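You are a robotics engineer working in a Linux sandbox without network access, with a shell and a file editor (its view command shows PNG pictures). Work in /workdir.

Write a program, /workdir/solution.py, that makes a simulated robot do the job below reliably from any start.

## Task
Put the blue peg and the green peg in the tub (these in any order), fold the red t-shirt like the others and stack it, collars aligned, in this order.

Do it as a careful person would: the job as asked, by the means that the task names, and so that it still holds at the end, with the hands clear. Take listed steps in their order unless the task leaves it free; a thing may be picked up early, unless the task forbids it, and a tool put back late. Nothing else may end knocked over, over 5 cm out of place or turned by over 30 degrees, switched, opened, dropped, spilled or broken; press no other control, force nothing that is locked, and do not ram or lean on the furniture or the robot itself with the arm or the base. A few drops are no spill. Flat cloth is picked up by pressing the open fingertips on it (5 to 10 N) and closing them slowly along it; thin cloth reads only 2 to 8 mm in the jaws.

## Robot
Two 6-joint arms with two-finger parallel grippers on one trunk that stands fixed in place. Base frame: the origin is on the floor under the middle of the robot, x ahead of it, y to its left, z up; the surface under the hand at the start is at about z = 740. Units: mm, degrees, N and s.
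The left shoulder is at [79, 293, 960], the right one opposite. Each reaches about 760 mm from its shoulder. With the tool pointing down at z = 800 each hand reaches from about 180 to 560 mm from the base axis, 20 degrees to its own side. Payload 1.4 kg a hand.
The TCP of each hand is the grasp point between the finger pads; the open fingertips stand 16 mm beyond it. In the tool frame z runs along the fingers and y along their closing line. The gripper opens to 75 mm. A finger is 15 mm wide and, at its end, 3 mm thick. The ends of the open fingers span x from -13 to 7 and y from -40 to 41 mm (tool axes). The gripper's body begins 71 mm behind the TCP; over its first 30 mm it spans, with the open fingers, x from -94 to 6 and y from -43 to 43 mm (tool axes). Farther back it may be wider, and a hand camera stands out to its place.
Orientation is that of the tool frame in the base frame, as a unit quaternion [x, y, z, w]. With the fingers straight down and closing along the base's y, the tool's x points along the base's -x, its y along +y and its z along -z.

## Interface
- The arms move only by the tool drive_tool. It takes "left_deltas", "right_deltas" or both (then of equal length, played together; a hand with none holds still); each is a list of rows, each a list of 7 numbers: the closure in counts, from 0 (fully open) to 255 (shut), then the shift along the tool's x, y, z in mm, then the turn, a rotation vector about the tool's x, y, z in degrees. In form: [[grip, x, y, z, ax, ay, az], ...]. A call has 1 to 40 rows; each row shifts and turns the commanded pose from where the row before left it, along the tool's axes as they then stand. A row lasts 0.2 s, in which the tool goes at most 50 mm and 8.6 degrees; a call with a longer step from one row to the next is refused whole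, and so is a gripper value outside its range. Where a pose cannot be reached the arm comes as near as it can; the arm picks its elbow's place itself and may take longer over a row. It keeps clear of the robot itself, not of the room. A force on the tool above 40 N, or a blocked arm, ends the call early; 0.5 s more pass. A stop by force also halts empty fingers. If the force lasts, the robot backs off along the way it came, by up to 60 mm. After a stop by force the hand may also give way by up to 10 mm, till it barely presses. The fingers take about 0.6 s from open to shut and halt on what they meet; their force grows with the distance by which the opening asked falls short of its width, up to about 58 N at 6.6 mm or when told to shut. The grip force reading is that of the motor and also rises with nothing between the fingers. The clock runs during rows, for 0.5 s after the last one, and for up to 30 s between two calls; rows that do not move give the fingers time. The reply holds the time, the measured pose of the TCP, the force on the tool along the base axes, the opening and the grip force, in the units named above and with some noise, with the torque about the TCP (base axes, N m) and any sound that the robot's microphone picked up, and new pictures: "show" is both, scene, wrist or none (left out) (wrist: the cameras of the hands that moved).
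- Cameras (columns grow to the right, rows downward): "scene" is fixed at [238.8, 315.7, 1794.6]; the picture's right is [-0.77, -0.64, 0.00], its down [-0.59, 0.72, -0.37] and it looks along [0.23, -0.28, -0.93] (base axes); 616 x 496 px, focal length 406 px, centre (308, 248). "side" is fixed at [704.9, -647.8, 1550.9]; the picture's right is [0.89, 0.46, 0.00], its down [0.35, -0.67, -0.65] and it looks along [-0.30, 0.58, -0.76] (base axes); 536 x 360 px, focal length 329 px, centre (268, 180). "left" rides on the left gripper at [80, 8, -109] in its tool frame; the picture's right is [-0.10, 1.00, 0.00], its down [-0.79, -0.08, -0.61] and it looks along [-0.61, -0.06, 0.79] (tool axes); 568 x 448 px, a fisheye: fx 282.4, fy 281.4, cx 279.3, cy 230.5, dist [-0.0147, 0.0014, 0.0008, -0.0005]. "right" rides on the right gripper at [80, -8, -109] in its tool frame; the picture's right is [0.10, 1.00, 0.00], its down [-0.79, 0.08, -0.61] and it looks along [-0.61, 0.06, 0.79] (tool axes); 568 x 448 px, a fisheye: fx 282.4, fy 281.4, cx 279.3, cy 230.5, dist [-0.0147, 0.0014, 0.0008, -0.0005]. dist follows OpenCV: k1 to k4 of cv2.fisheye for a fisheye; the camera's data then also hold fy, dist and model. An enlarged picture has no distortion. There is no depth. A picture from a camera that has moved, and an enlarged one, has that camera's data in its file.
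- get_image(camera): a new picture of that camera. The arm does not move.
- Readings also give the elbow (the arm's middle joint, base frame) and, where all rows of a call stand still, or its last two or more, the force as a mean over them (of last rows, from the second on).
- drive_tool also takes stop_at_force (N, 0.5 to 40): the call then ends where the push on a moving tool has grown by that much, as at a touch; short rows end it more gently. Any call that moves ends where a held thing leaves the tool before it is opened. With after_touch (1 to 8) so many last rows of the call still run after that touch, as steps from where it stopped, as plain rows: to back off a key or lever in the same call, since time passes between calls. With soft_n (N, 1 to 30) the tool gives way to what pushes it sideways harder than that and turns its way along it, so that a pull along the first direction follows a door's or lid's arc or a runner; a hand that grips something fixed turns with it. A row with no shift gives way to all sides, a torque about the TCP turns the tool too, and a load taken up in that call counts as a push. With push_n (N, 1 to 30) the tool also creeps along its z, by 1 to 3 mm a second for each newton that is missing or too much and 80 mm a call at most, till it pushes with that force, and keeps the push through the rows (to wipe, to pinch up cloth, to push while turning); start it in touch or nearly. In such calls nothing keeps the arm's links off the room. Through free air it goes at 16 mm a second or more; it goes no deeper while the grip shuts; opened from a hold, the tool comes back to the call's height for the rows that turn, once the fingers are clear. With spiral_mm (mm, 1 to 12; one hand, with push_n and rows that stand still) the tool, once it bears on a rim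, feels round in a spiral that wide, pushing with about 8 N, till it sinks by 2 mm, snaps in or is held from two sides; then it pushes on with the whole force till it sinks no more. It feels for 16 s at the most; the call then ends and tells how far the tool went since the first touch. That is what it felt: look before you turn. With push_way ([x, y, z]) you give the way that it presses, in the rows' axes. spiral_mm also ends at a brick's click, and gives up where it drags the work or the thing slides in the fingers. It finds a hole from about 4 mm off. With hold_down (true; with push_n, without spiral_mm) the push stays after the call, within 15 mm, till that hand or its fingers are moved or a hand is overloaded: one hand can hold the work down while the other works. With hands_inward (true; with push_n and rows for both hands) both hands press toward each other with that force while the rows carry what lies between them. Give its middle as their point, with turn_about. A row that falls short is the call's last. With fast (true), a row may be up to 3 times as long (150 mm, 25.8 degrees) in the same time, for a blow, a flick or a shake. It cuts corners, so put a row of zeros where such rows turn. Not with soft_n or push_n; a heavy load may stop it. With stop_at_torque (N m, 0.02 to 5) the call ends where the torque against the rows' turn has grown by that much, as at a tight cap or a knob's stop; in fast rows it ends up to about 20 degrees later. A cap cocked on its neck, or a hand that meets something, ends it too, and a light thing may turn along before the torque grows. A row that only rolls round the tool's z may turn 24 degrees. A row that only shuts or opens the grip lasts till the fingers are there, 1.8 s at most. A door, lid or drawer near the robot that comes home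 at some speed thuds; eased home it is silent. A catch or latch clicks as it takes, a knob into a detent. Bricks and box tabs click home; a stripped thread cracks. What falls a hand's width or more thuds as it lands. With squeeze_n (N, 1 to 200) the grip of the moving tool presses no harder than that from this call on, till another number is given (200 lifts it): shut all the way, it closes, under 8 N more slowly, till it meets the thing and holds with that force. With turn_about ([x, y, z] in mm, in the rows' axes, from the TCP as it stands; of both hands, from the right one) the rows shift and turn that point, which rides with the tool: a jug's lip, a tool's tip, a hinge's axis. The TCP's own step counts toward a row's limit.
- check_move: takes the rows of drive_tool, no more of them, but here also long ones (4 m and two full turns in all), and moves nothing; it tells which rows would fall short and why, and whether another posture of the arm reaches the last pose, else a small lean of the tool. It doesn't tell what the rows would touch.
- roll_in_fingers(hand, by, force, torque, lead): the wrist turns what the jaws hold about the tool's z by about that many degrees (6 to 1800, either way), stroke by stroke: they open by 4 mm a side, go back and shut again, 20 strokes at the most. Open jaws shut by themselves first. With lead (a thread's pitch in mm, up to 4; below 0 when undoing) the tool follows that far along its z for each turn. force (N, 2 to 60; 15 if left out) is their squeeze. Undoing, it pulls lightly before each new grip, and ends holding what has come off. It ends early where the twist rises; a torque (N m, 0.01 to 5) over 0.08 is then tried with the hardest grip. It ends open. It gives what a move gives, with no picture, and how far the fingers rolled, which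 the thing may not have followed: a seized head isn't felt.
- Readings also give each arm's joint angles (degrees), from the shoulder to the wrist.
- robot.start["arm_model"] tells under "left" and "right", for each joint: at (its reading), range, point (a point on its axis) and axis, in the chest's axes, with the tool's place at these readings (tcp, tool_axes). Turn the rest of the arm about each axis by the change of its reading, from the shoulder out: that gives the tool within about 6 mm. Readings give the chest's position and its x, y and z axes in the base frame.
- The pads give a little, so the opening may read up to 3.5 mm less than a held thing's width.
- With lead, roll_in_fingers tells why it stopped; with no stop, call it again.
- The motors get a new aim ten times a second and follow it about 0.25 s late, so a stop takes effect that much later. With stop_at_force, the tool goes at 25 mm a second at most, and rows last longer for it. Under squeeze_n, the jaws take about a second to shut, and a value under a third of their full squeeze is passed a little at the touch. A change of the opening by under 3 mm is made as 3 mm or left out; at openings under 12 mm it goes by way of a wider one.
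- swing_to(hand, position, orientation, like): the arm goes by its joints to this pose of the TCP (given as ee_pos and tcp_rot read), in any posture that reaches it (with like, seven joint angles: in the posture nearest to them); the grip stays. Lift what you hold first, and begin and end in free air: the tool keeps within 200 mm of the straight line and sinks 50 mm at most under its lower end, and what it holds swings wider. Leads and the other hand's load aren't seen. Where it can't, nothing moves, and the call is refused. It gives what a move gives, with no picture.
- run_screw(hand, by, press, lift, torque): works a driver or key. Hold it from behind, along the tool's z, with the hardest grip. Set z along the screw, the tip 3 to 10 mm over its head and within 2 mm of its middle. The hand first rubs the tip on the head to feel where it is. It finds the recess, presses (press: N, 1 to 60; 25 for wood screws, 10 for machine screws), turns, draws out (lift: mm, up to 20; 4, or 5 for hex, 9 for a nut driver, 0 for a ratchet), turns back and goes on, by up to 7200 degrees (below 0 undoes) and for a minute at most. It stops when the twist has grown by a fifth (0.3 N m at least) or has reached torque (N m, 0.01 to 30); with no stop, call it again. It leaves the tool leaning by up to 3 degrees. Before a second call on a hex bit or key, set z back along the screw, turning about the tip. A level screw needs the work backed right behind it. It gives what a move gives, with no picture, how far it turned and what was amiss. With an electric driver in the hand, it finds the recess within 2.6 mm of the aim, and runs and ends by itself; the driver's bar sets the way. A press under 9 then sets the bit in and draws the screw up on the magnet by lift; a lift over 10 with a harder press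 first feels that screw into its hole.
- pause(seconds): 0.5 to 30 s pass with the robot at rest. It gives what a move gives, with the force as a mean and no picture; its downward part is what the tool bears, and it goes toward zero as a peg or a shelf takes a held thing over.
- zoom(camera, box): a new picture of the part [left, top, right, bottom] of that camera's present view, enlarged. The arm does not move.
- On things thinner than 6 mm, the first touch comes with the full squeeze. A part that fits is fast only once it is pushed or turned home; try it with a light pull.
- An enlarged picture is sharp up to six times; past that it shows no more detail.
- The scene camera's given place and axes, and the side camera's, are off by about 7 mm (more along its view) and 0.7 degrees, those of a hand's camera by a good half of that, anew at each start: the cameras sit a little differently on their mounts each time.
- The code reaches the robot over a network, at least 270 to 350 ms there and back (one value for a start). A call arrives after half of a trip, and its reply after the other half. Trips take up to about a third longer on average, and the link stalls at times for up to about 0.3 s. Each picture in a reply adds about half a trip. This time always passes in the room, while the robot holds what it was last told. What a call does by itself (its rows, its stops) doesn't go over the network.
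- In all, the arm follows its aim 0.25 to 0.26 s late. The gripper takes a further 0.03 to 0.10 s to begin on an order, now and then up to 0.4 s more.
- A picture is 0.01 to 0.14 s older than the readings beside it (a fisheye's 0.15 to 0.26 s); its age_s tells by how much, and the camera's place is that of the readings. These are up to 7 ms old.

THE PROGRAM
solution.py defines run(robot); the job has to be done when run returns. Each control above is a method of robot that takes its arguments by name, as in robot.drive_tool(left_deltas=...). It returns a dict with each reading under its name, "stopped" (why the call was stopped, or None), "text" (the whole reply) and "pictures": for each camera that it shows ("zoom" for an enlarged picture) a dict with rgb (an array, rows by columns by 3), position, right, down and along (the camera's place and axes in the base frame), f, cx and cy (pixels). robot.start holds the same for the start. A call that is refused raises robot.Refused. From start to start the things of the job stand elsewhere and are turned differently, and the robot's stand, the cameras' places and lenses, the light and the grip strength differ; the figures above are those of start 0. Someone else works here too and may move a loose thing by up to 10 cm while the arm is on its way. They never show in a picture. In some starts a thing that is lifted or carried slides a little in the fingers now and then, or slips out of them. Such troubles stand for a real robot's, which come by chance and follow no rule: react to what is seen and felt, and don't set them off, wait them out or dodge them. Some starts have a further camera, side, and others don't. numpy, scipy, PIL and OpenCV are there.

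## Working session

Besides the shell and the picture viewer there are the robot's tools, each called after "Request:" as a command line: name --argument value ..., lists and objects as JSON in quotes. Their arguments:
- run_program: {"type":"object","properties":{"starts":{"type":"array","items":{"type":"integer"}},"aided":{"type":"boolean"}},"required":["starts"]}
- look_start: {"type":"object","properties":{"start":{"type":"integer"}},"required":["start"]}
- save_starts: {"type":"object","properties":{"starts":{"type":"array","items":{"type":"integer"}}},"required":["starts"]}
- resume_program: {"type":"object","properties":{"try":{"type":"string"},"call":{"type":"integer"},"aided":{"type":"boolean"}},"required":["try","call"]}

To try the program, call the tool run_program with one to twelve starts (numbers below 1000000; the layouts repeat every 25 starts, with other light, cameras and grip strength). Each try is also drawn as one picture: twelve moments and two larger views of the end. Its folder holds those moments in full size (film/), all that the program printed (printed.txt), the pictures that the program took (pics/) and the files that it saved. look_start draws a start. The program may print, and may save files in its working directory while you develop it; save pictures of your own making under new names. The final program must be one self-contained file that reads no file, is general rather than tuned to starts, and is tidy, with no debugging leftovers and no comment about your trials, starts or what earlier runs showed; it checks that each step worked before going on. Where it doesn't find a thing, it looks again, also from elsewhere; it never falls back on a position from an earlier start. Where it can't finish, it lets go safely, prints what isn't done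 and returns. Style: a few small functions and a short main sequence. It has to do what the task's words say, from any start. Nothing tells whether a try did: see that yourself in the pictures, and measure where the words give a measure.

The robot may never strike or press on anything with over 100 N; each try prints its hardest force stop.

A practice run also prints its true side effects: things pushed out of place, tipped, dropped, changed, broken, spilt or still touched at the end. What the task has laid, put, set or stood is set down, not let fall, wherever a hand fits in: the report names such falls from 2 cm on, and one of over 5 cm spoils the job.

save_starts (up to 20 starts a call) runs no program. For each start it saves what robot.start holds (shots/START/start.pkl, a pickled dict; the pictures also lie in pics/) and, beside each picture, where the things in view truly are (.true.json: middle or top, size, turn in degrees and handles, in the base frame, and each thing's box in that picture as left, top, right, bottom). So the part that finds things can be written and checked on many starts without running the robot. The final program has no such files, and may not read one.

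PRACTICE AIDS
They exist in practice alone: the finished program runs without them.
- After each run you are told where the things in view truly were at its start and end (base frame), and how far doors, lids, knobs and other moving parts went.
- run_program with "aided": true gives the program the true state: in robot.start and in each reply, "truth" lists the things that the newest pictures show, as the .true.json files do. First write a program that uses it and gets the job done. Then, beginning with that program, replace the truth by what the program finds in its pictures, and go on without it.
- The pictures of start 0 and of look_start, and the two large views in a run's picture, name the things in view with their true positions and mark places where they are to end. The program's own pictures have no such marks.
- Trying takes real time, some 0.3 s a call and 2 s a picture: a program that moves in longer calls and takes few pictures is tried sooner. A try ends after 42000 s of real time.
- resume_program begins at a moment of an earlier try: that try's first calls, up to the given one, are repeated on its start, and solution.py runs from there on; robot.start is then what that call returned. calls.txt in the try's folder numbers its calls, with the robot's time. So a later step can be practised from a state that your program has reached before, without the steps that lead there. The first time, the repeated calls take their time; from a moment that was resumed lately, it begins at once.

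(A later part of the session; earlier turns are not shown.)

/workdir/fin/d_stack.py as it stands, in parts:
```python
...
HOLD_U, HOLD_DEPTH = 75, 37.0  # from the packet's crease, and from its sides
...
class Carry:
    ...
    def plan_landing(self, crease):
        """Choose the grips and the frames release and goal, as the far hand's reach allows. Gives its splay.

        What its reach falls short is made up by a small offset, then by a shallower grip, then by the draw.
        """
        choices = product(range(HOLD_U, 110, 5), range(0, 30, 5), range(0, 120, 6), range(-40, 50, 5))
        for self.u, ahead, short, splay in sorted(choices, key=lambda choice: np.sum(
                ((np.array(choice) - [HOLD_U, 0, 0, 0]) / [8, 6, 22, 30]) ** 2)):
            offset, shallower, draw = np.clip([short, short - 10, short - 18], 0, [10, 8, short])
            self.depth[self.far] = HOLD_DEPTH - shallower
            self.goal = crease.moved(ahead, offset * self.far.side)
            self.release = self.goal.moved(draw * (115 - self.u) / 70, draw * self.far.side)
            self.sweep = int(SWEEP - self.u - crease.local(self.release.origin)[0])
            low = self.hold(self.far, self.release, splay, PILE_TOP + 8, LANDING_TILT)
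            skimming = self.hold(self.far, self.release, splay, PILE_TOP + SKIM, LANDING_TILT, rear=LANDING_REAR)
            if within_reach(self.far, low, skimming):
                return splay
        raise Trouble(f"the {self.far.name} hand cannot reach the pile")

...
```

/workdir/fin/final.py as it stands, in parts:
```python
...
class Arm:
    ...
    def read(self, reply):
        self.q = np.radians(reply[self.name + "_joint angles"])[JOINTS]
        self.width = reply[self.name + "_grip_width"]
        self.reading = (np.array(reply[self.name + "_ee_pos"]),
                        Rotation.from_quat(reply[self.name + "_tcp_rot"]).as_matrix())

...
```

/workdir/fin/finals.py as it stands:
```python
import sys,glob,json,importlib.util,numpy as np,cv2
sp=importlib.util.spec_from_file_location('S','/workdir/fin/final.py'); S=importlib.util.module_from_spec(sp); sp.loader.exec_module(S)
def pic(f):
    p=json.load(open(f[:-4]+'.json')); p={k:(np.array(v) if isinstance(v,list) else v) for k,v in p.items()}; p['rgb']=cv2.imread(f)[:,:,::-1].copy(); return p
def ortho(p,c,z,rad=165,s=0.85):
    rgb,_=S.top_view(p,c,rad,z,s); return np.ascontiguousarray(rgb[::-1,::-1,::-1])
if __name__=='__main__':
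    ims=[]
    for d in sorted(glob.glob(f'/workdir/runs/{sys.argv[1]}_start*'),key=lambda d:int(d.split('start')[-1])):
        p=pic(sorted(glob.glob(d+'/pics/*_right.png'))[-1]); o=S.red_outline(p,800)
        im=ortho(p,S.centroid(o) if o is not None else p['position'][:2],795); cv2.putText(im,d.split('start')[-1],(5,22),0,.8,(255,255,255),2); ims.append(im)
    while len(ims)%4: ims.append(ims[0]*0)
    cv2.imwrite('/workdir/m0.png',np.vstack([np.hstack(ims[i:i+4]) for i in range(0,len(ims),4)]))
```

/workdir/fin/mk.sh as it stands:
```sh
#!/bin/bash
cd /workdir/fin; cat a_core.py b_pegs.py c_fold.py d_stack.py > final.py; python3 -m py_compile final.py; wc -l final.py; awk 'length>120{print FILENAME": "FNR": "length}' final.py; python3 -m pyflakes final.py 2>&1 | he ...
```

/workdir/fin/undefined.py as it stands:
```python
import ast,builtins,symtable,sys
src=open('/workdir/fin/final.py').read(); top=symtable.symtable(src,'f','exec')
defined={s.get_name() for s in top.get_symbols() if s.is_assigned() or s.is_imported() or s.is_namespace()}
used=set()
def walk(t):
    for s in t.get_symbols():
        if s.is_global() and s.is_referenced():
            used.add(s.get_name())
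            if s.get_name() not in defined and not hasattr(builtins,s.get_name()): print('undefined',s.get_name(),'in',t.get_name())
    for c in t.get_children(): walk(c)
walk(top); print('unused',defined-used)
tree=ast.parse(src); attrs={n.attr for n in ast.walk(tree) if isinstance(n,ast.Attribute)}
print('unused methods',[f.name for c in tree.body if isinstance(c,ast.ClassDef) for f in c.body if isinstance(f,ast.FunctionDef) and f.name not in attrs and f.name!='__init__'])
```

```bash
cd /workdir/fin && python3 - <<'E'
s=open('d_stack.py').read()
old='''        choices = product(range(HOLD_U, 110, 5), range(0, 30, 5), range(0, 120, 6), range(-40, 50, 5))
        for self.u, ahead, short, splay in sorted(choices, key=lambda choice: np.sum(
                ((np.array(choice) - [HOLD_U, 0, 0, 0]) / [8, 6, 22, 30]) ** 2)):
'''
new='''        def awkwardness(choice):
            return np.sum(((np.array(choice) - [HOLD_U, 0, 0, 0]) / [8, 6, 22, 30]) ** 2) + min(choice[2], 12) / 25

        choices = product(range(HOLD_U, 110, 5), range(0, 30, 5), range(0, 120, 6), range(-40, 50, 5))
        for self.u, ahead, short, splay in sorted(choices, key=awkwardness):
'''
assert old in s
open('d_stack.py','w').write(s.replace(old,new))
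E
./mk.sh; python3 undefined.py; python3 lay.py | awk '{print}' | cut -c1-150; python3 full.py 3 | tail -5
```

```text
1352 final.py
python3.13: No module named pyflakes
unused {'run'}
unused methods []
0 (339, -402, 4) u 75 goal [0. 0.] release [0. 0.] over [105.   0.] 0.5 splay [0, -20] [0, -25] packet [280.  16.] -1
1 (276, -421, -1) u 80 goal [2. 0.] release [2. 0.] over [102.   0.] 1 splay [-10, -25] [-10, -25] packet [283. -44.] 4
2 (298, -392, 3) u 75 goal [0. 0.] release [0. 0.] over [105.   0.] 0.5 splay [-10, -25] [-10, -25] packet [286. -26.] 7
3 (355, -392, 20) u 75 goal [0. 0.] release [0. 0.] over [105.   0.] 0 splay [-5, -25] [-5, -25] packet [282. -31.] 4
4 (289, -352, 10) u 75 goal [0. 0.] release [0. 0.] over [105.  -0.] 0 splay [-20, -25] [-25, -25] packet [284.  84.] 5
5 (272, -333, -2) u 75 goal [ 6. -0.] release [ 6. -0.] over [111.   0.] 0 splay [-15, -25] [-15, -25] packet [283.  93.] 4
6 (347, -464, -20) u 75 goal [0. 0.] release [0. 0.] over [105.  70.] 1 splay [20, -25] [35, -25] packet [280.  18.] 1
7 (319, -392, 0) u 75 goal [0. 0.] release [0. 0.] over [105.   0.] 0.5 splay [0, -25] [0, -25] packet [281.  48.] 3
8 (291, -449, 12) u 75 goal [ 0. 10.] release [ 7. 22.] over [105.  22.] 0.5 splay [-25, -25] [-25, -25] packet [282. -13.] 4
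9 (311, -453, -2) u 75 goal [0. 0.] release [0. 0.] over [105.   0.] 1 splay [5, -20] [5, -25] packet [280.  13.] -1
10 (342, -431, 6) u 75 goal [0. 0.] release [0. 0.] over [105.   0.] 0.5 splay [0, -25] [0, -25] packet [285.  -4.] 7
11 (327, -391, 11) u 75 goal [0. 0.] release [0. 0.] over [105.  -0.] 0 splay [-5, -25] [-5, -25] packet [282.  29.] 3
12 (290, -488, 23) u 85 goal [ 5. 10.] release [26. 58.] over [95. 58.] 0.5 splay [-25, -25] [-35, -25] packet [280. -74.] 1
13 (329.0, -399.0, 14.0) u 75 goal [0. 0.] release [0. 0.] over [105.   0.] 0 splay [-10, -25] [-10, -25] packet [282.  -2.] 3
14 (308.0, -305.0, -16.0) u 75 goal [0. 0.] release [0. 0.] over [105.  -0.] 0.5 splay [0, -25] [0, -25] packet [288. 118.] 10
15 (341.0, -475.0, -13.0) u 75 goal [0. 0.] release [0. 0.] over [105.  50.] 1 splay [20, -25] [30, -25] packet [280. -47.] 1
16 (337.0, -460.0, 14.0) u 75 goal [-0.  6.] release [-0.  6.] over [105.   6.] 0.5 splay [-5, -25] [-5, -25] packet [286. -83.] 7
17 (386.0, -397.0, -2.0) u 75 goal [0. 0.] release [0. 0.] over [105.  10.] 1 splay [0, -25] [0, -25] packet [282.  48.] 3
18 (355.0, -360.0, -18.0) u 75 goal [0. 0.] release [0. 0.] over [105.  20.] 1 splay [5, -25] [5, -25] packet [283.  72.] 4
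19 (299.0, -457.0, 17.0) u 80 goal [ 5. 10.] release [11. 22.] over [100.  22.] 0.5 splay [-25, -25] [-25, -25] packet [286. -86.] 8
20 (280.0, -342.0, -3.0) u 75 goal [0. 0.] release [0. 0.] over [105.  -0.] 0 splay [-10, -25] [-10, -25] packet [288.  70.] 10
21 (354.0, -241.0, -4.0) u 75 goal [0. 0.] release [0. 0.] over [105.  -0.] 0 splay [0, -25] [0, -25] packet [281. 130.] 3
22 (369.0, -374.0, -4.0) u 75 goal [0. 0.] release [0. 0.] over [105.  -0.] 1 splay [0, -25] [0, -25] packet [286.   5.] 8
23 (332.0, -420.0, -11.0) u 75 goal [0. 0.] release [0. 0.] over [105.  20.] 1 splay [5, -25] [5, -25] packet [287. -27.] 9
24 (287.0, -355.0, -9.0) u 75 goal [0. 0.] release [0. 0.] over [105.   0.] 0.5 splay [0, -20] [0, -25] packet [280. 103.] -1
brushed
done: fold the red t-shirt
overhang at the crease, right, collar and left edges (mm): [-1. -2. -1. -1.]
done: stack it neatly
122 set() {'blue': array([-4.,  5.]), 'green': array([ -3., -23.])} 16
```

```bash
cd /workdir/fin && cp final.py ../solution.py && mkdir -p v2 && cp a_core.py b_pegs.py c_fold.py d_stack.py final.py v2/
```

```text
(no output)
```

Request:
run_program --starts '[283,287,294,299,284,281,280,276,289,291,278,290]'

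```text
start 283: the program ran to its end; ended at 403 s after 176 calls; force stops 0; side effects: none; picture: runs/034_start283/film.png
truly, at the start (base frame, mm): blue peg middle [493.0, 428.0, 747.0], turned 6.0 degrees; peg tub top [552.0, -446.0, 744.0], turned -110.0 degrees; green peg middle [461.0, 305.0, 747.0], turned -68.0 degrees; red t-shirt middle [426.0, -4.0, 742.0], its own corners (two of the hem, then the upper outer ends) [[647.0, 176.0, 742.0], [667.0, -156.0, 742.0], [327.0, -263.0, 743.0], [296.0, 240.0, 743.0]], the middle of its top edge [223.0, -17.0, 742.0], 100% lying open; black key stem middle [320.0, 795.0, 764.0], turned -90.0 degrees; brass contact rail middle [385.0, 777.0, 755.0], turned -90.0 degrees; black key stem middle [320.0, 830.0, 764.0], turned -90.0 degrees; black key stem middle [320.0, 865.0, 764.0], turned -90.0 degrees; black key stem middle [320.0, 900.0, 764.0], turned -90.0 degrees; folded yellow t-shirt middle [291.0, -449.0, 771.0], turned -78.0 degrees; folded blue t-shirt middle [305.0, -448.0, 750.0], turned -80.0 degrees
truly, at the end (base frame, mm): blue peg middle [551.0, -458.0, 751.0], turned -98.0 degrees; peg tub top [552.0, -446.0, 744.0], turned -110.0 degrees; green peg middle [555.0, -447.0, 766.0], turned -98.0 degrees; red t-shirt middle [283.0, -440.0, 794.0], its own corners (two of the hem, then the upper outer ends) [[329.0, -421.0, 791.0], [343.0, -445.0, 792.0], [295.0, -384.0, 801.0], [317.0, -361.0, 794.0]], the middle of its top edge [404.0, -420.0, 779.0], 28% lying open; white test lead middle [262.0, -664.0, 743.0]; folded yellow t-shirt middle [291.0, -448.0, 771.0], turned -77.0 degrees; folded blue t-shirt middle [304.0, -447.0, 750.0], turned -80.0 degrees;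 red test lead middle [262.0, -766.0, 743.0]; white test plug middle [380.0, -640.0, 746.0], turned -90.0 degrees; white test plug middle [380.0, -688.0, 746.0], turned -90.0 degrees; red test plug middle [380.0, -742.0, 746.0], turned -90.0 degrees; red test plug middle [380.0, -790.0, 746.0], turned -90.0 degrees; brown test plug middle [381.0, -844.0, 746.0], turned -90.0 degrees
done: blue peg into the tub
done: green peg into the tub
done: fold the red t-shirt
overhang at the crease, right, collar and left edges (mm): [ -4. -12.  11.   6.]
done: stack it neatly

start 287: the program ran to its end; ended at 443 s after 184 calls; force stops 0; side effects: none; picture: runs/034_start287/film.png
truly, at the start (base frame, mm): blue peg middle [476.0, 258.0, 747.0], turned -121.0 degrees; peg tub top [635.0, -388.0, 744.0], turned -109.0 degrees; green peg middle [372.0, 262.0, 747.0], turned 29.0 degrees; red t-shirt middle [386.0, -73.0, 742.0], its own corners (two of the hem, then the upper outer ends) [[616.0, 95.0, 742.0], [619.0, -237.0, 742.0], [273.0, -326.0, 743.0], [269.0, 178.0, 743.0]], the middle of its top edge [183.0, -75.0, 742.0], 100% lying open; folded yellow t-shirt middle [290.0, -488.0, 771.0], turned -67.0 degrees; folded blue t-shirt middle [302.0, -491.0, 750.0], turned -70.0 degrees
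truly, at the end (base frame, mm): blue peg middle [649.0, -397.0, 751.0], turned -114.0 degrees; peg tub top [635.0, -388.0, 744.0], turned -109.0 degrees; green peg middle [628.0, -389.0, 753.0], turned 66.0 degrees; red t-shirt middle [286.0, -478.0, 793.0], its own corners (two of the hem, then the upper outer ends) [[339.0, -407.0, 791.0], [352.0, -477.0, 791.0], [344.0, -427.0, 789.0], [320.0, -510.0, 803.0]], the middle of its top edge [395.0, -441.0, 783.0], 30% lying open; folded yellow t-shirt middle [290.0, -488.0, 771.0], turned -67.0 degrees; white test lead middle [262.0, -714.0, 743.0]; folded blue t-shirt middle [302.0, -491.0, 750.0], turned -70.0 degrees; red test lead middle [262.0, -816.0, 743.0]; white test plug middle [380.0, -690.0, 746.0], turned -90.0 degrees; white test plug middle [380.0, -738.0, 746.0], turned -90.0 degrees; red test plug middle [380.0, -792.0, 746.0], turned -90.0 degrees
done: blue peg into the tub
done: green peg into the tub
done: fold the red t-shirt
overhang at the crease, right, collar and left edges (mm): [-15.   6.  13.  17.]
done: stack it neatly

start 294: the program ran to its end; ended at 432 s after 184 calls; force stops 0; side effects: none; picture: runs/034_start294/film.png
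truly, at the start (base frame, mm): blue peg middle [393.0, 198.0, 747.0], turned 171.0 degrees; peg tub top [591.0, -418.0, 744.0], turned -65.0 degrees; green peg middle [504.0, 320.0, 747.0], turned -8.0 degrees; red t-shirt middle [406.0, -68.0, 742.0], its own corners (two of the hem, then the upper outer ends) [[612.0, 130.0, 742.0], [659.0, -200.0, 742.0], [328.0, -334.0, 743.0], [257.0, 166.0, 743.0]], the middle of its top edge [205.0, -96.0, 742.0], 100% lying open; black key stem middle [320.0, 745.0, 764.0], turned -90.0 degrees; brass contact rail middle [385.0, 727.0, 755.0], turned -90.0 degrees; black key stem middle [320.0, 780.0, 764.0], turned -90.0 degrees; folded yellow t-shirt middle [299.0, -457.0, 771.0], turned -73.0 degrees; black key stem middle [320.0, 815.0, 764.0], turned -90.0 degrees; folded blue t-shirt middle [312.0, -457.0, 750.0], turned -76.0 degrees; black key stem middle [320.0, 850.0, 764.0], turned -90.0 degrees
truly, at the end (base frame, mm): blue peg middle [603.0, -414.0, 751.0], turned 101.0 degrees; peg tub top [591.0, -418.0, 744.0], turned -65.0 degrees; green peg middle [569.0, -414.0, 753.0], turned 96.0 degrees; red t-shirt middle [292.0, -451.0, 793.0], its own corners (two of the hem, then the upper outer ends) [[345.0, -387.0, 791.0], [373.0, -465.0, 796.0], [363.0, -546.0, 766.0], [306.0, -351.0, 797.0]], the middle of its top edge [404.0, -414.0, 783.0], 30% lying open; white test lead middle [262.0, -714.0, 743.0]; folded yellow t-shirt middle [299.0, -457.0, 771.0], turned -73.0 degrees; folded blue t-shirt middle [312.0, -457.0, 750.0], turned -76.0 degrees; red test lead middle [262.0, -816.0, 743.0]; white test plug middle [380.0, -690.0, 746.0], turned -90.0 degrees; brass contact rail middle [385.0, 727.0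, 755.0], turned -90.0 degrees; white test plug middle [380.0, -738.0, 746.0], turned -90.0 degrees; red test plug middle [380.0, -792.0, 746.0], turned -90.0 degrees; red test plug middle [380.0, -840.0, 746.0], turned -90.0 degrees
done: blue peg into the tub
done: green peg into the tub
done: fold the red t-shirt
overhang at the crease, right, collar and left edges (mm): [-5. -2.  9. 14.]
done: stack it neatly

start 299: the program ran to its end; ended at 440 s after 194 calls; force stops 0; side effects: none; picture: runs/034_start299/film.png
truly, at the start (base frame, mm): blue peg middle [250.0, 436.0, 747.0], turned 176.0 degrees; peg tub top [609.0, -269.0, 744.0], turned -85.0 degrees; green peg middle [409.0, 460.0, 747.0], turned -31.0 degrees; red t-shirt middle [420.0, 102.0, 742.0], its own corners (two of the hem, then the upper outer ends) [[653.0, 266.0, 742.0], [650.0, -67.0, 742.0], [302.0, -149.0, 743.0], [308.0, 356.0, 743.0]], the middle of its top edge [217.0, 104.0, 742.0], 100% lying open; folded yellow t-shirt middle [287.0, -355.0, 771.0], turned -99.0 degrees; folded blue t-shirt middle [296.0, -370.0, 750.0], turned -101.0 degrees; black key stem middle [320.0, 895.0, 764.0], turned -90.0 degrees
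truly, at the end (base frame, mm): blue peg middle [635.0, -257.0, 751.0], turned -68.0 degrees; peg tub top [610.0, -269.0, 744.0], turned -85.0 degrees; green peg middle [615.0, -265.0, 751.0], turned 105.0 degrees; red t-shirt middle [275.0, -346.0, 795.0], its own corners (two of the hem, then the upper outer ends) [[346.0, -352.0, 791.0], [340.0, -365.0, 791.0], [330.0, -302.0, 803.0], [302.0, -264.0, 784.0]], the middle of its top edge [385.0, -363.0, 783.0], 27% lying open; white test lead middle [262.0, -564.0, 743.0]; red test lead middle [262.0, -666.0, 743.0]; white test plug middle [380.0, -588.0, 746.0], turned -90.0 degrees; folded yellow t-shirt middle [287.0, -355.0, 771.0], turned -99.0 degrees; red test plug middle [380.0, -642.0, 746.0], turned -90.0 degrees; white test plug middle [380.0, -540.0, 746.0], turned -90.0 degrees; folded blue t-shirt middle [296.0, -369.0, 750.0], turned -101.0 degrees; red test plug middle [380.0, -690.0, 746.0], turned -90.0 degrees; brown test plug middle [381.0, -744.0, 746.0], turned -90.0 degrees
trouble: the peg is not in the jaws
done: blue peg into the tub
done: green peg into the tub
done: fold the red t-shirt
overhang at the crease, right, collar and left edges (mm): [ 1. -3. -2.  6.]
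done: stack it neatly

start 284: the program ran to its end; ended at 429 s after 186 calls; force stops 0; side effects: none; picture: runs/034_start284/film.png
truly, at the start (base frame, mm): blue peg middle [570.0, 273.0, 747.0], turned -163.0 degrees; peg tub top [615.0, -415.0, 744.0], turned -60.0 degrees; green peg middle [419.0, 371.0, 747.0], turned 84.0 degrees; red t-shirt middle [446.0, 11.0, 742.0], its own corners (two of the hem, then the upper outer ends) [[680.0, 174.0, 742.0], [675.0, -159.0, 742.0], [327.0, -239.0, 743.0], [335.0, 265.0, 743.0]], the middle of its top edge [243.0, 14.0, 742.0], 100% lying open; black key stem middle [370.0, 795.0, 764.0], turned -90.0 degrees; brass contact rail middle [435.0, 777.0, 755.0], turned -90.0 degrees; black key stem middle [370.0, 830.0, 764.0], turned -90.0 degrees
truly, at the end (base frame, mm): blue peg middle [639.0, -403.0, 751.0], turned 103.0 degrees; peg tub top [615.0, -415.0, 744.0], turned -60.0 degrees; green peg middle [613.0, -420.0, 753.0], turned -83.0 degrees; red t-shirt middle [307.0, -455.0, 796.0], its own corners (two of the hem, then the upper outer ends) [[365.0, -431.0, 791.0], [362.0, -467.0, 788.0], [352.0, -410.0, 812.0], [362.0, -389.0, 794.0]], the middle of its top edge [420.0, -477.0, 783.0], 27% lying open; white test lead middle [312.0, -664.0, 743.0]; folded yellow t-shirt middle [311.0, -451.0, 771.0], turned -92.0 degrees; folded blue t-shirt middle [321.0, -462.0, 750.0], turned -94.0 degrees; red test lead middle [312.0, -766.0, 743.0]; white test plug middle [430.0, -640.0, 746.0], turned -90.0 degrees; white test plug middle [430.0, -688.0, 746.0], turned -90.0 degrees; red test plug middle [430.0, -742.0, 746.0], turned -90.0 degrees
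done: blue peg into the tub
done: green peg into the tub
done: fold the red t-shirt
overhang at the crease, right, collar and left edges (mm): [-6.  7.  7. -3.]
done: stack it neatly

start 281: the program ran to its end; ended at 436 s after 186 calls; force stops 0; side effects: none; picture: runs/034_start281/film.png
truly, at the start (base frame, mm): blue peg middle [425.0, 323.0, 747.0], turned -173.0 degrees; peg tub top [632.0, -323.0, 744.0], turned -61.0 degrees; green peg middle [512.0, 251.0, 747.0], turned 17.0 degrees; red t-shirt middle [476.0, 21.0, 742.0], its own corners (two of the hem, then the upper outer ends) [[703.0, 193.0, 742.0], [711.0, -140.0, 742.0], [367.0, -234.0, 743.0], [355.0, 270.0, 743.0]], the middle of its top edge [273.0, 16.0, 742.0], 100% lying open; black key stem middle [370.0, 795.0, 764.0], turned -90.0 degrees; brass contact rail middle [435.0, 777.0, 755.0], turned -90.0 degrees; folded yellow t-shirt middle [347.0, -464.0, 771.0], turned -110.0 degrees; black key stem middle [370.0, 830.0, 764.0], turned -90.0 degrees; tub middle [632.0, -323.0, 765.0], turned -61.0 degrees
truly, at the end (base frame, mm): blue peg middle [653.0, -310.0, 751.0], turned 111.0 degrees; peg tub top [632.0, -323.0, 744.0], turned -61.0 degrees; green peg middle [626.0, -320.0, 753.0], turned -79.0 degrees; red t-shirt middle [341.0, -444.0, 794.0], its own corners (two of the hem, then the upper outer ends) [[405.0, -442.0, 791.0], [401.0, -492.0, 790.0], [376.0, -405.0, 805.0], [417.0, -374.0, 788.0]], the middle of its top edge [441.0, -469.0, 783.0], 26% lying open; white test lead middle [312.0, -664.0, 743.0]; folded yellow t-shirt middle [346.0, -461.0, 771.0], turned -110.0 degrees; folded blue t-shirt middle [352.0, -469.0, 750.0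], turned -113.0 degrees; red test lead middle [312.0, -766.0, 743.0]; white test plug middle [430.0, -640.0, 746.0], turned -90.0 degrees; white test plug middle [430.0, -688.0, 746.0], turned -90.0 degrees; red test plug middle [430.0, -742.0, 746.0], turned -90.0 degrees; red test plug middle [430.0, -790.0, 746.0], turned -90.0 degrees
done: blue peg into the tub
done: green peg into the tub
done: fold the red t-shirt
overhang at the crease, right, collar and left edges (mm): [ -2. -14.  -5.  22.]
done: stack it neatly

start 280: the program ran to its end; ended at 423 s after 186 calls; force stops 0; side effects: none; picture: runs/034_start280/film.png
truly, at the start (base frame, mm): blue peg middle [537.0, 463.0, 747.0], turned 66.0 degrees; peg tub top [570.0, -248.0, 744.0], turned -79.0 degrees; green peg middle [317.0, 401.0, 747.0], turned 105.0 degrees; red t-shirt middle [399.0, 103.0, 742.0], its own corners (two of the hem, then the upper outer ends) [[618.0, 285.0, 742.0], [641.0, -47.0, 742.0], [302.0, -157.0, 743.0], [267.0, 346.0, 743.0]], the middle of its top edge [197.0, 88.0, 742.0], 100% lying open; black key stem middle [320.0, 895.0, 764.0], turned -90.0 degrees; brass contact rail middle [385.0, 877.0, 755.0], turned -90.0 degrees; black key stem middle [320.0, 930.0, 764.0], turned -90.0 degrees; folded yellow t-shirt middle [272.0, -333.0, 771.0], turned -92.0 degrees; black key stem middle [320.0, 965.0, 764.0], turned -90.0 degrees; folded blue t-shirt middle [282.0, -344.0, 750.0], turned -95.0 degrees; black key stem middle [320.0, 1000.0, 764.0], turned -90.0 degrees
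truly, at the end (base frame, mm): blue peg middle [561.0, -235.0, 751.0], turned -102.0 degrees; peg tub top [570.0, -248.0, 744.0], turned -79.0 degrees; green peg middle [586.0, -246.0, 753.0], turned -99.0 degrees; red t-shirt middle [268.0, -337.0, 795.0], its own corners (two of the hem, then the upper outer ends) [[343.0, -341.0, 798.0], [317.0, -335.0, 790.0], [317.0, -306.0, 802.0], [330.0, -274.0, 792.0]], the middle of its top edge [389.0, -341.0, 787.0], 27% lying open; white test lead middle [262.0, -564.0, 743.0]; red test lead middle [262.0, -666.0, 743.0]; white test plug middle [380.0, -588.0, 746.0], turned -90.0 degrees; white test plug middle [380.0, -540.0, 746.0], turned -90.0 degrees; red test plug middle [380.0, -642.0, 746.0], turned -90.0 degrees; folded yellow t-shirt middle [270.0, -333.0, 771.0], turned -93.0 degrees; red test plug middle [380.0, -690.0, 746.0], turned -90.0 degrees; folded blue t-shirt middle [281.0, -344.0, 750.0], turned -95.0 degrees; brown test plug middle [381.0, -744.0, 746.0], turned -90.0 degrees; brass contact rail middle [385.0, 877.0, 755.0], turned -90.0 degrees
done: blue peg into the tub
done: green peg into the tub
done: fold the red t-shirt
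overhang at the crease, right, collar and left edges (mm): [ -5.   4.  12. -10.]
done: stack it neatly

start 276: the program ran to its end; ended at 440 s after 193 calls; force stops 0; side effects: green peg was let fall 3 cm into its place; picture: runs/034_start276/film.png
truly, at the start (base frame, mm): blue peg middle [649.0, 306.0, 747.0], turned 142.0 degrees; peg tub top [574.0, -357.0, 744.0], turned -56.0 degrees; green peg middle [241.0, 252.0, 747.0], turned -48.0 degrees; red t-shirt middle [401.0, -35.0, 742.0], its own corners (two of the hem, then the upper outer ends) [[621.0, 146.0, 742.0], [643.0, -186.0, 742.0], [303.0, -295.0, 743.0], [269.0, 209.0, 743.0]], the middle of its top edge [199.0, -49.0, 742.0], 100% lying open; black key stem middle [320.0, 745.0, 764.0], turned -90.0 degrees; brass contact rail middle [385.0, 727.0, 755.0], turned -90.0 degrees; black key stem middle [320.0, 780.0, 764.0], turned -90.0 degrees; black key stem middle [320.0, 815.0, 764.0], turned -90.0 degrees; black key stem middle [320.0, 850.0, 764.0], turned -90.0 degrees; folded yellow t-shirt middle [276.0, -421.0, 771.0], turned -91.0 degrees; folded blue t-shirt middle [287.0, -430.0, 750.0], turned -93.0 degrees
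truly, at the end (base frame, mm): blue peg middle [571.0, -353.0, 751.0], turned -70.0 degrees; peg tub top [574.0, -357.0, 744.0], turned -56.0 degrees; green peg middle [596.0, -353.0, 753.0], turned 108.0 degrees; red t-shirt middle [275.0, -417.0, 794.0], its own corners (two of the hem, then the upper outer ends) [[354.0, -390.0, 791.0], [331.0, -439.0, 789.0], [333.0, -488.0, 795.0], [318.0, -372.0, 790.0]], the middle of its top edge [394.0, -416.0, 780.0], 28% lying open; white test lead middle [262.0, -714.0, 743.0]; folded yellow t-shirt middle [276.0, -419.0, 771.0], turned -90.0 degrees; black key stem middle [320.0, 745.0, 764.0], turned -90.0 degrees; folded blue t-shirt middle [286.0, -429.0, 750.0], turned -93.0 degrees; red test lead middle [262.0, -816.0, 743.0]; white test plug middle [380.0, -690.0, 746.0], turned -90.0 degrees; brass contact rail middle [385.0, 727.0, 755.0], turned -90.0 degrees; white test plug middle [380.0, -738.0, 746.0], turned -90.0 degrees; red test plug middle [380.0, -792.0, 746.0], turned -90.0 degrees
done: blue peg into the tub
done: green peg into the tub
done: fold the red t-shirt
overhang at the crease, right, collar and left edges (mm): [-11.   1.   6.   8.]
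done: stack it neatly

start 289: the program ran to its end; ended at 423 s after 184 calls; force stops 0; side effects: none; picture: runs/034_start289/film.png
truly, at the start (base frame, mm): blue peg middle [447.0, 382.0, 747.0], turned -128.0 degrees; peg tub top [592.0, -258.0, 744.0], turned -72.0 degrees; green peg middle [313.0, 463.0, 747.0], turned -126.0 degrees; red t-shirt middle [410.0, 142.0, 742.0], its own corners (two of the hem, then the upper outer ends) [[607.0, 348.0, 742.0], [668.0, 20.0, 742.0], [343.0, -127.0, 743.0], [252.0, 369.0, 743.0]], the middle of its top edge [211.0, 105.0, 742.0], 100% lying open; folded yellow t-shirt middle [308.0, -305.0, 771.0], turned -106.0 degrees; folded blue t-shirt middle [315.0, -315.0, 750.0], turned -109.0 degrees
truly, at the end (base frame, mm): blue peg middle [607.0, -247.0, 751.0], turned 97.0 degrees; peg tub top [592.0, -258.0, 744.0], turned -72.0 degrees; green peg middle [602.0, -252.0, 766.0], turned 85.0 degrees; red t-shirt middle [297.0, -304.0, 795.0], its own corners (two of the hem, then the upper outer ends) [[356.0, -317.0, 794.0], [339.0, -327.0, 789.0], [357.0, -263.0, 803.0], [343.0, -230.0, 783.0]], the middle of its top edge [407.0, -336.0, 783.0], 26% lying open; white test lead middle [262.0, -564.0, 743.0]; red test lead middle [262.0, -666.0, 743.0]; white test plug middle [380.0, -588.0, 746.0], turned -90.0 degrees; white test plug middle [380.0, -540.0, 746.0], turned -90.0 degrees; red test plug middle [380.0, -642.0, 746.0], turned -90.0 degrees; red test plug middle [380.0, -690.0, 746.0], turned -90.0 degrees; brown test plug middle [381.0, -744.0, 746.0], turned -90.0 degrees; folded yellow t-shirt middle [307.0, -304.0, 771.0], turned -106.0 degrees; folded blue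 t-shirt middle [314.0, -314.0, 750.0], turned -109.0 degrees; brass contact rail middle [385.0, 877.0, 755.0], turned -90.0 degrees
done: blue peg into the tub
done: green peg into the tub
done: fold the red t-shirt
overhang at the crease, right, collar and left edges (mm): [-2.  3.  3. -5.]
done: stack it neatly

start 291: the program ran to its end; ended at 423 s after 184 calls; force stops 0; side effects: none; picture: runs/034_start291/film.png
truly, at the start (base frame, mm): blue peg middle [354.0, 276.0, 747.0], turned -125.0 degrees; peg tub top [645.0, -387.0, 744.0], turned -99.0 degrees; green peg middle [455.0, 241.0, 747.0], turned 87.0 degrees; red t-shirt middle [456.0, -66.0, 742.0], its own corners (two of the hem, then the upper outer ends) [[664.0, 129.0, 742.0], [707.0, -201.0, 742.0], [374.0, -331.0, 743.0], [310.0, 170.0, 743.0]], the middle of its top edge [255.0, -92.0, 742.0], 100% lying open; folded yellow t-shirt middle [337.0, -460.0, 771.0], turned -76.0 degrees; folded blue t-shirt middle [350.0, -459.0, 750.0], turned -79.0 degrees
truly, at the end (base frame, mm): blue peg middle [662.0, -400.0, 751.0], turned -95.0 degrees; peg tub top [645.0, -387.0, 744.0], turned -99.0 degrees; green peg middle [658.0, -395.0, 766.0], turned 78.0 degrees; red t-shirt middle [331.0, -465.0, 794.0], its own corners (two of the hem, then the upper outer ends) [[374.0, -429.0, 783.0], [368.0, -479.0, 784.0], [422.0, -471.0, 782.0], [384.0, -439.0, 782.0]], the middle of its top edge [446.0, -428.0, 783.0], 31% lying open; white test lead middle [312.0, -714.0, 743.0]; folded yellow t-shirt middle [336.0, -460.0, 771.0], turned -76.0 degrees; folded blue t-shirt middle [350.0, -459.0, 750.0], turned -79.0 degrees; red test lead middle [312.0, -816.0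, 743.0]; white test plug middle [430.0, -690.0, 746.0], turned -90.0 degrees; brass contact rail middle [435.0, 727.0, 755.0], turned -90.0 degrees; white test plug middle [430.0, -738.0, 746.0], turned -90.0 degrees; red test plug middle [430.0, -792.0, 746.0], turned -90.0 degrees
done: blue peg into the tub
done: green peg into the tub
done: fold the red t-shirt
overhang at the crease, right, collar and left edges (mm): [-4. 16.  8. 16.]
trouble: the red t-shirt does not lie square on the pile
not done: stack it neatly

start 278: the program ran to its end; ended at 428 s after 186 calls; force stops 0; side effects: none; picture: runs/034_start278/film.png
truly, at the start (base frame, mm): blue peg middle [470.0, 269.0, 747.0], turned -137.0 degrees; peg tub top [647.0, -342.0, 744.0], turned -73.0 degrees; green peg middle [444.0, 348.0, 747.0], turned 159.0 degrees; red t-shirt middle [440.0, -22.0, 742.0], its own corners (two of the hem, then the upper outer ends) [[661.0, 158.0, 742.0], [681.0, -174.0, 742.0], [341.0, -281.0, 743.0], [309.0, 222.0, 743.0]], the middle of its top edge [238.0, -35.0, 742.0], 100% lying open; black key stem middle [370.0, 795.0, 764.0], turned -90.0 degrees; brass contact rail middle [435.0, 777.0, 755.0], turned -90.0 degrees; black key stem middle [370.0, 830.0, 764.0], turned -90.0 degrees; folded yellow t-shirt middle [355.0, -392.0, 771.0], turned -70.0 degrees; black key stem middle [370.0, 865.0, 764.0], turned -90.0 degrees; folded blue t-shirt middle [368.0, -393.0, 750.0], turned -73.0 degrees; black key stem middle [370.0, 900.0, 764.0], turned -90.0 degrees
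truly, at the end (base frame, mm): blue peg middle [664.0, -331.0, 751.0], turned 111.0 degrees; peg tub top [647.0, -342.0, 744.0], turned -73.0 degrees; green peg middle [657.0, -337.0, 766.0], turned -89.0 degrees; red t-shirt middle [349.0, -401.0, 796.0], its own corners (two of the hem, then the upper outer ends) [[408.0, -370.0, 790.0], [422.0, -395.0, 791.0], [428.0, -452.0, 785.0], [393.0, -436.0, 813.0]], the middle of its top edge [455.0, -364.0, 783.0], 27% lying open; white test lead middle [312.0, -664.0, 743.0]; red test lead middle [312.0, -766.0, 743.0]; folded yellow t-shirt middle [354.0, -390.0, 771.0], turned -71.0 degrees; folded blue t-shirt middle [367.0, -391.0, 750.0], turned -74.0 degrees; white test plug middle [430.0, -640.0, 746.0], turned -90.0 degrees; white test plug middle [430.0, -688.0, 746.0], turned -90.0 degrees; brass contact rail middle [435.0, 777.0, 755.0], turned -90.0 degrees; red test plug middle [430.0, -742.0, 746.0], turned -90.0 degrees; red test plug middle [430.0, -790.0, 746.0], turned -90.0 degrees
done: blue peg into the tub
done: green peg into the tub
done: fold the red t-shirt
overhang at the crease, right, collar and left edges (mm): [-4. 11.  3. -8.]
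done: stack it neatly

start 290: the program ran to its end; ended at 463 s after 205 calls; force stops 0; side effects: none; picture: runs/034_start290/film.png
truly, at the start (base frame, mm): blue peg middle [489.0, 326.0, 747.0], turned 152.0 degrees; peg tub top [617.0, -341.0, 744.0], turned -93.0 degrees; green peg middle [564.0, 201.0, 747.0], turned -34.0 degrees; red t-shirt middle [475.0, -46.0, 742.0], its own corners (two of the hem, then the upper outer ends) [[705.0, 123.0, 742.0], [708.0, -210.0, 742.0], [363.0, -300.0, 743.0], [358.0, 205.0, 743.0]], the middle of its top edge [272.0, -48.0, 742.0], 100% lying open; black key stem middle [370.0, 745.0, 764.0], turned -90.0 degrees; brass contact rail middle [435.0, 727.0, 755.0], turned -90.0 degrees; black key stem middle [370.0, 780.0, 764.0], turned -90.0 degrees; black key stem middle [370.0, 815.0, 764.0], turned -90.0 degrees; black key stem middle [370.0, 850.0, 764.0], turned -90.0 degrees; folded yellow t-shirt middle [341.0, -475.0, 771.0], turned -103.0 degrees
truly, at the end (base frame, mm): blue peg middle [640.0, -333.0, 751.0], turned -102.0 degrees; peg tub top [617.0, -341.0, 744.0], turned -93.0 degrees; green peg middle [635.0, -342.0, 766.0], turned 59.0 degrees; red t-shirt middle [339.0, -471.0, 795.0], its own corners (two of the hem, then the upper outer ends) [[392.0, -467.0, 790.0], [391.0, -491.0, 793.0], [411.0, -442.0, 783.0], [377.0, -532.0, 798.0]], the middle of its top edge [453.0, -469.0, 783.0], 27% lying open; white test lead middle [312.0, -714.0, 743.0]; folded yellow t-shirt middle [339.0, -471.0, 771.0], turned -103.0 degrees; folded blue t-shirt middle [347.0, -483.0, 750.0], turned -106.0 degrees; black key stem middle [370.0, 745.0, 764.0], turned -90.0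 degrees; red test lead middle [312.0, -816.0, 743.0]; white test plug middle [430.0, -690.0, 746.0], turned -90.0 degrees; brass contact rail middle [435.0, 727.0, 755.0], turned -90.0 degrees; white test plug middle [430.0, -738.0, 746.0], turned -90.0 degrees; red test plug middle [430.0, -792.0, 746.0], turned -90.0 degrees
trouble: the peg is not in the jaws
done: blue peg into the tub
trouble: stopped in row 7 (right hand): the held thing left the tool; the commanded pose is now the measured one
done: green peg into the tub
done: fold the red t-shirt
overhang at the crease, right, collar and left edges (mm): [ -4. -10.   8.  19.]
done: stack it neatly
```

```bash
cd /workdir/fin && cmp final.py ../solution.py && python3 measure.py 034
```

```text
276 pile [224. 187.] red [230. 205.] over rear/right/front/left [-5.  7. 11. 12.] yaw -1 L [103. 104. 102. 103. 101.  97.] R [ 89.  89.  90.  94. 100.  99.]
278 pile [216. 177.] red [223. 190.] over rear/right/front/left [ 0. 15.  7. -3.] yaw -1 L [81. 84. 84. 86. 84. 85.] R [ 80.  90.  94. 103. 100.  98.]
280 pile [213. 174.] red [229. 177.] over rear/right/front/left [-2.  8. 18. -5.] yaw 0 L [75. 75. 73. 74. 76. 80.] R [92. 87. 91. 95. 95. 93.]
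281 pile [216. 178.] red [219. 196.] over rear/right/front/left [ 2. -9.  0. 27.] yaw 6 L [ 84.  87. 102. 110. 112. 116.] R [77. 79. 79. 74. 73. 68.]
283 pile [216. 177.] red [230. 182.] over rear/right/front/left [ 0. -5. 14. 10.] yaw -0 L [96. 98. 95. 91. 92. 90.] R [78. 78. 83. 83. 81. 78.]
284 pile [214. 177.] red [225. 188.] over rear/right/front/left [-2. 12. 14. -1.] yaw -1 L [74. 75. 72. 86. 81. 84.] R [ 89.  93. 100. 101.  99.  99.]
287 pile [219. 182.] red [225. 215.] over rear/right/front/left [-11.  11.  17.  22.] yaw -3 L [105. 109. 113. 112. 109. 107.] R [ 76.  85.  93.  95.  99. 101.]
289 pile [221. 181.] red [233. 189.] over rear/right/front/left [ 4.  9.  8. -2.] yaw -1 L [69. 71. 84. 88. 81. 82.] R [90. 91. 96. 97. 99. 98.]
290 pile [216. 180.] red [230. 197.] over rear/right/front/left [ 0. -4. 14. 22.] yaw 7 L [ 80.  88.  97. 104. 109. 111.] R [76. 82. 85. 85. 85. 83.]
291 pile [218. 183.] red [233. 226.] over rear/right/front/left [ 1. 21. 13. 21.] yaw 1 L [ 94.  96.  99. 113. 111. 104.] R [ 91.  99. 110. 106. 110. 110.]
294 pile [215. 179.] red [230. 202.] over rear/right/front/left [ 1.  4. 13. 18.] yaw -0 L [105. 106. 107. 107. 103. 102.] R [80. 82. 93. 93. 92. 86.]
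299 pile [219. 179.] red [229. 192.] over rear/right/front/left [ 3.  2.  7. 10.] yaw 1 L [ 91.  91.  92.  96.  98. 100.] R [91. 86. 88. 89. 90. 91.]
```

View /workdir/m0.png

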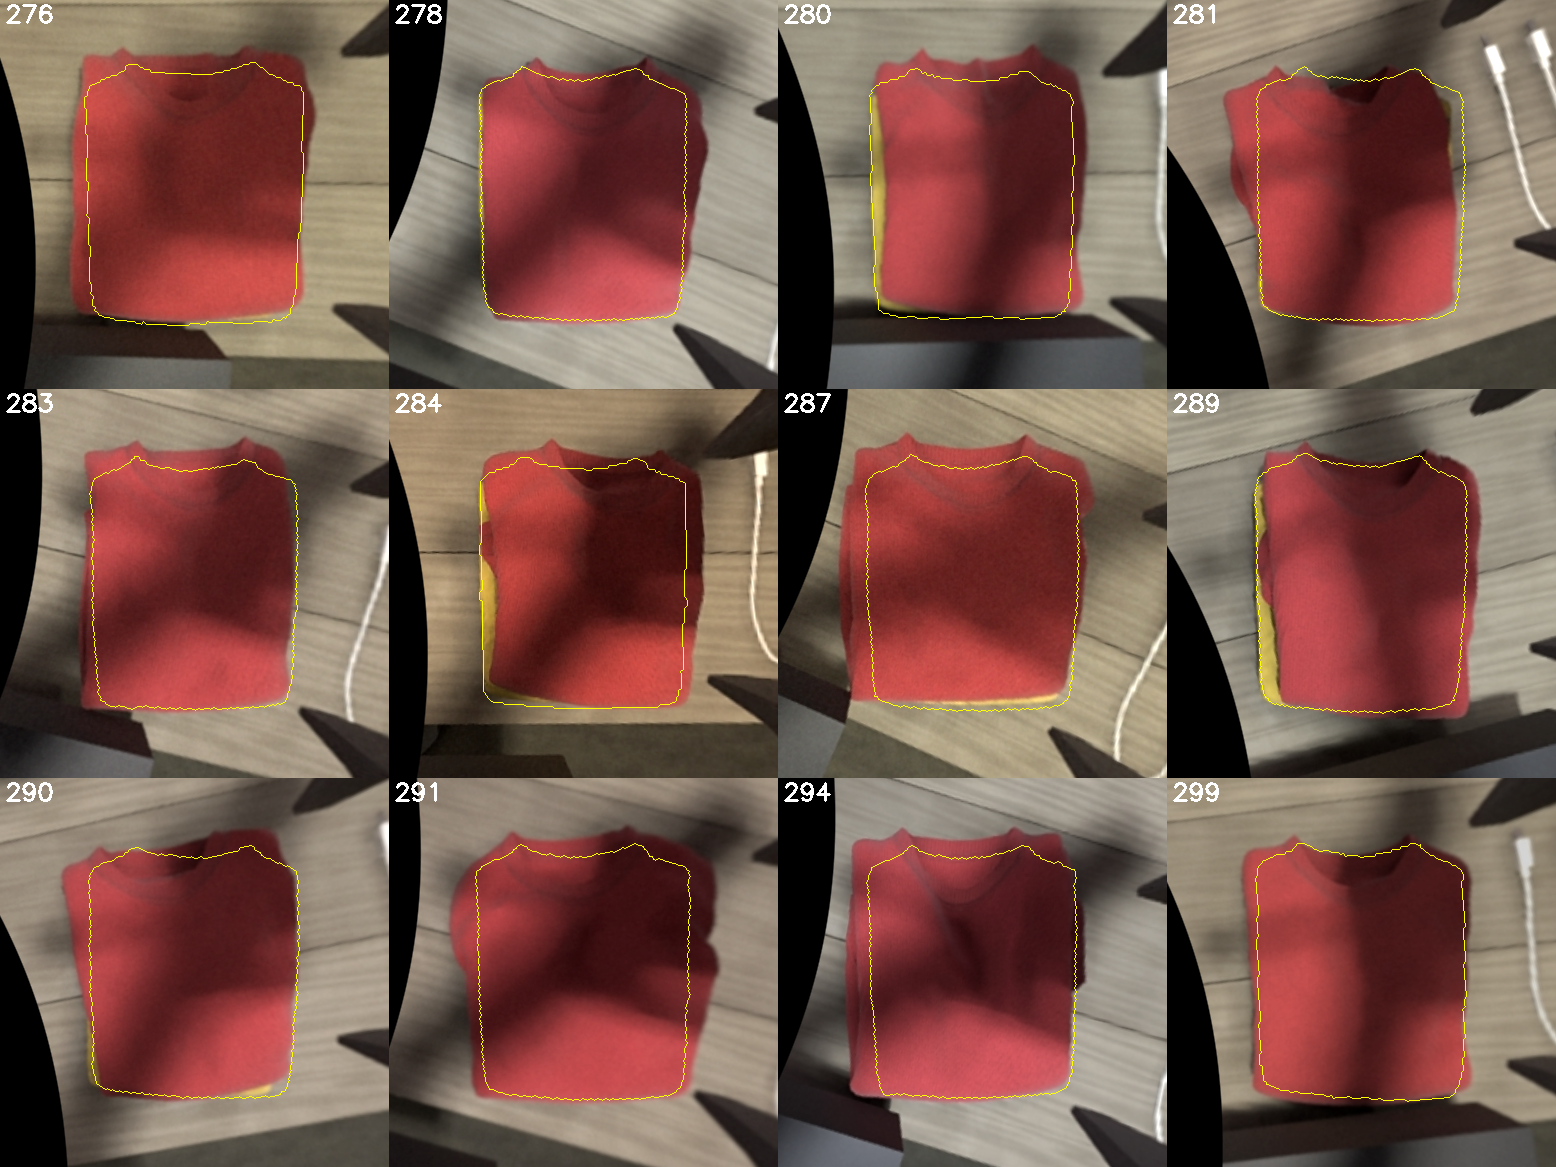

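```bash
cd /workdir/fin && cat stages.py seq.py && python3 stages.py 034
```

```text
import sys,glob,numpy as np,cv2
from measure import S,pic,both
np.set_printoptions(precision=0,suppress=True,linewidth=200)
def prof(o,yaw,collar_low,ds=(30,45,70,100,150,200)):
    f,size=S.squared(o,yaw); u,v=f.local(o).T; u=u-u.min() if collar_low else u.max()-u
    return f,size,np.array([np.ptp(v[abs(u-d)<4]) if (abs(u-d)<4).any() else 0 for d in ds])
def view(p,f,z,rad=150,s=1.15,ru=None):
    k=np.arange(rad,-rad,-s); ku=k if ru is None else np.arange(ru,-ru,-s); X=f.origin+np.dstack(np.meshgrid(ku,k,indexing='ij'))@f.axes
    im=cv2.remap(p['rgb'],S.project(p,np.dstack([X,np.full(X.shape[:2],z)])).astype(np.float32),None,1)[:,:,::-1].copy()
    im=np.clip(im*(200/np.percentile(im[80:-80,80:-80,2],90)),0,255).astype(np.uint8)
    for v in (-94.5,94.5): cv2.line(im,(int((rad-v)/s),0),(int((rad-v)/s),im.shape[0]),(255,255,0),1)
    return im
def stages(d):
    zs=[(f,pic(f)) for f in sorted(glob.glob(d+'/pics/*_zoom.png'))[-30:]]; strip=pk=None
    for f,p in zs:
        o=S.red_outline(p,748)
        if o is None: continue
        fr,size=S.squared(o,0)
        if size[0]>400 and size[1]<260: strip=p
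        if size[0]<280 and size[1]<260 and fr.origin[1]>-150 and strip is not None: pk=p
    return strip,pk
if __name__=='__main__':
  cols=[]; T=[]
  for d in sorted(glob.glob(f'/workdir/runs/{sys.argv[1]}_start*'),key=lambda d:int(d.split('start')[-1])):
    n=d.split('start')[-1]
    try:
        strip,pk=stages(d); p=pic(sorted(glob.glob(d+'/pics/*_right.png'))[-1])
        a=prof(S.red_outline(strip,748),0,True,(30,45,70,100,150,200,300,400)); b=prof(S.red_outline(pk,756),0,False); c=prof(S.red_outline(p,795),0,False)
    except Exception as e: print(n,'failed',e); continue
    print(n,'strip',a[2],'packet',b[2],b[1],'pile',c[2],c[1]); T.append(np.r_[a[2],b[2],c[2]])
    col=np.vstack([view(strip,a[0],748,ru=240),view(pk,b[0],756),view(p,c[0],795)]); cv2.putText(col,n,(5,22),0,.8,(255,255,255),2); cols.append(col)
  print('mean',np.mean(T,0)); print('sd',np.std(T,0))
  cv2.imwrite('/workdir/m0.png',np.hstack(cols[:6])); cv2.imwrite('/workdir/m1.png',np.hstack(cols[6:] or cols))
import sys,glob,numpy as np,cv2
from stages import *
rows=[]
for n in sys.argv[2:]:
    d=f'/workdir/runs/{sys.argv[1]}_start{n}'; ims=[]
    zs=[pic(f) for f in sorted(glob.glob(d+'/pics/*_zoom.png'))]
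    strip,pk=stages(d); f=S.squared(S.red_outline(strip,748),0)[0]
    k=[i for i,p in enumerate(zs) if p['rgb'].shape==strip['rgb'].shape and (p['rgb']==strip['rgb']).all()][0]
    for p in zs[k-2:k+2]+[zs[k+3],pk]:
        ims.append(view(p,f,748,rad=205,s=1.55,ru=255))
    r=np.hstack(ims); cv2.putText(r,n,(5,22),0,.8,(255,255,255),2); rows.append(r)
cv2.imwrite('/workdir/m0.png',np.vstack(rows))
276 strip [176. 175. 175. 171. 168. 164. 162. 156.] packet [165. 168. 171. 181. 185. 184.] [239. 189.] pile [187. 194. 198. 195. 189. 193.] [230. 201.]
278 strip [178. 176. 173. 169. 165. 160. 151. 137.] packet [181. 179. 173. 173. 177. 171.] [231. 185.] pile [180. 182. 188. 183. 173. 161.] [223. 189.]
280 strip [168. 171. 174. 176. 171. 164. 153. 136.] packet [171. 170. 165. 165. 165. 164.] [239. 173.] pile [169. 169. 170. 167. 163. 167.] [228. 176.]
281 strip [178. 177. 176. 172. 164. 157. 155. 147.] packet [175. 176. 174. 180. 182. 177.] [237. 184.] pile [177. 178. 184. 183. 167. 158.] [224. 186.]
283 strip [172. 171. 170. 168. 165. 162. 158. 154.] packet [165. 164. 167. 174. 178. 180.] [240. 181.] pile [167. 167. 173. 174. 177. 173.] [229. 181.]
284 strip [159. 161. 163. 164. 158. 157. 153. 134.] packet [161. 157. 163. 174. 180. 179.] [226. 181.] pile [181. 182. 187. 183. 168. 168.] [222. 188.]
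287 strip [176. 175. 173. 173. 170. 169. 168. 167.] packet [173. 175. 174. 180. 186. 184.] [235. 186.] pile [196. 205. 201. 207. 202. 184.] [227. 210.]
289 strip [174. 172. 169. 166. 159. 154. 149. 123.] packet [167. 167. 173. 191. 166. 162.] [236. 194.] pile [178. 180. 178. 185. 166. 158.] [229. 187.]
290 strip [175. 174. 172. 170. 164. 161. 152. 138.] packet [176. 173. 165. 170. 171. 171.] [235. 177.] pile [187. 191. 189. 186. 171. 159.] [220. 192.]
291 strip [179. 179. 177. 176. 171. 167. 165. 158.] packet [189. 191. 188. 186. 190. 184.] [251. 194.] pile [203. 215. 220. 218. 202. 185.] [231. 224.]
294 strip [172. 172. 173. 174. 172. 173. 170. 159.] packet [171. 172. 202. 208. 189. 184.] [232. 217.] pile [184. 187. 196. 199. 189. 183.] [228. 200.]
299 strip [179. 178. 176. 171. 162. 160. 152. 132.] packet [179. 180. 172. 178. 177. 177.] [230. 182.] pile [188. 189. 185. 182. 176. 182.] [226. 190.]
mean [174. 173. 173. 171. 166. 162. 157. 145. 173. 173. 174. 180. 179. 177. 183. 187. 189. 188. 178. 173.]
sd [ 5.  4.  4.  3.  4.  5.  7. 13.  8.  8. 11. 11.  8.  7. 10. 13. 13. 13. 13. 12.]
```

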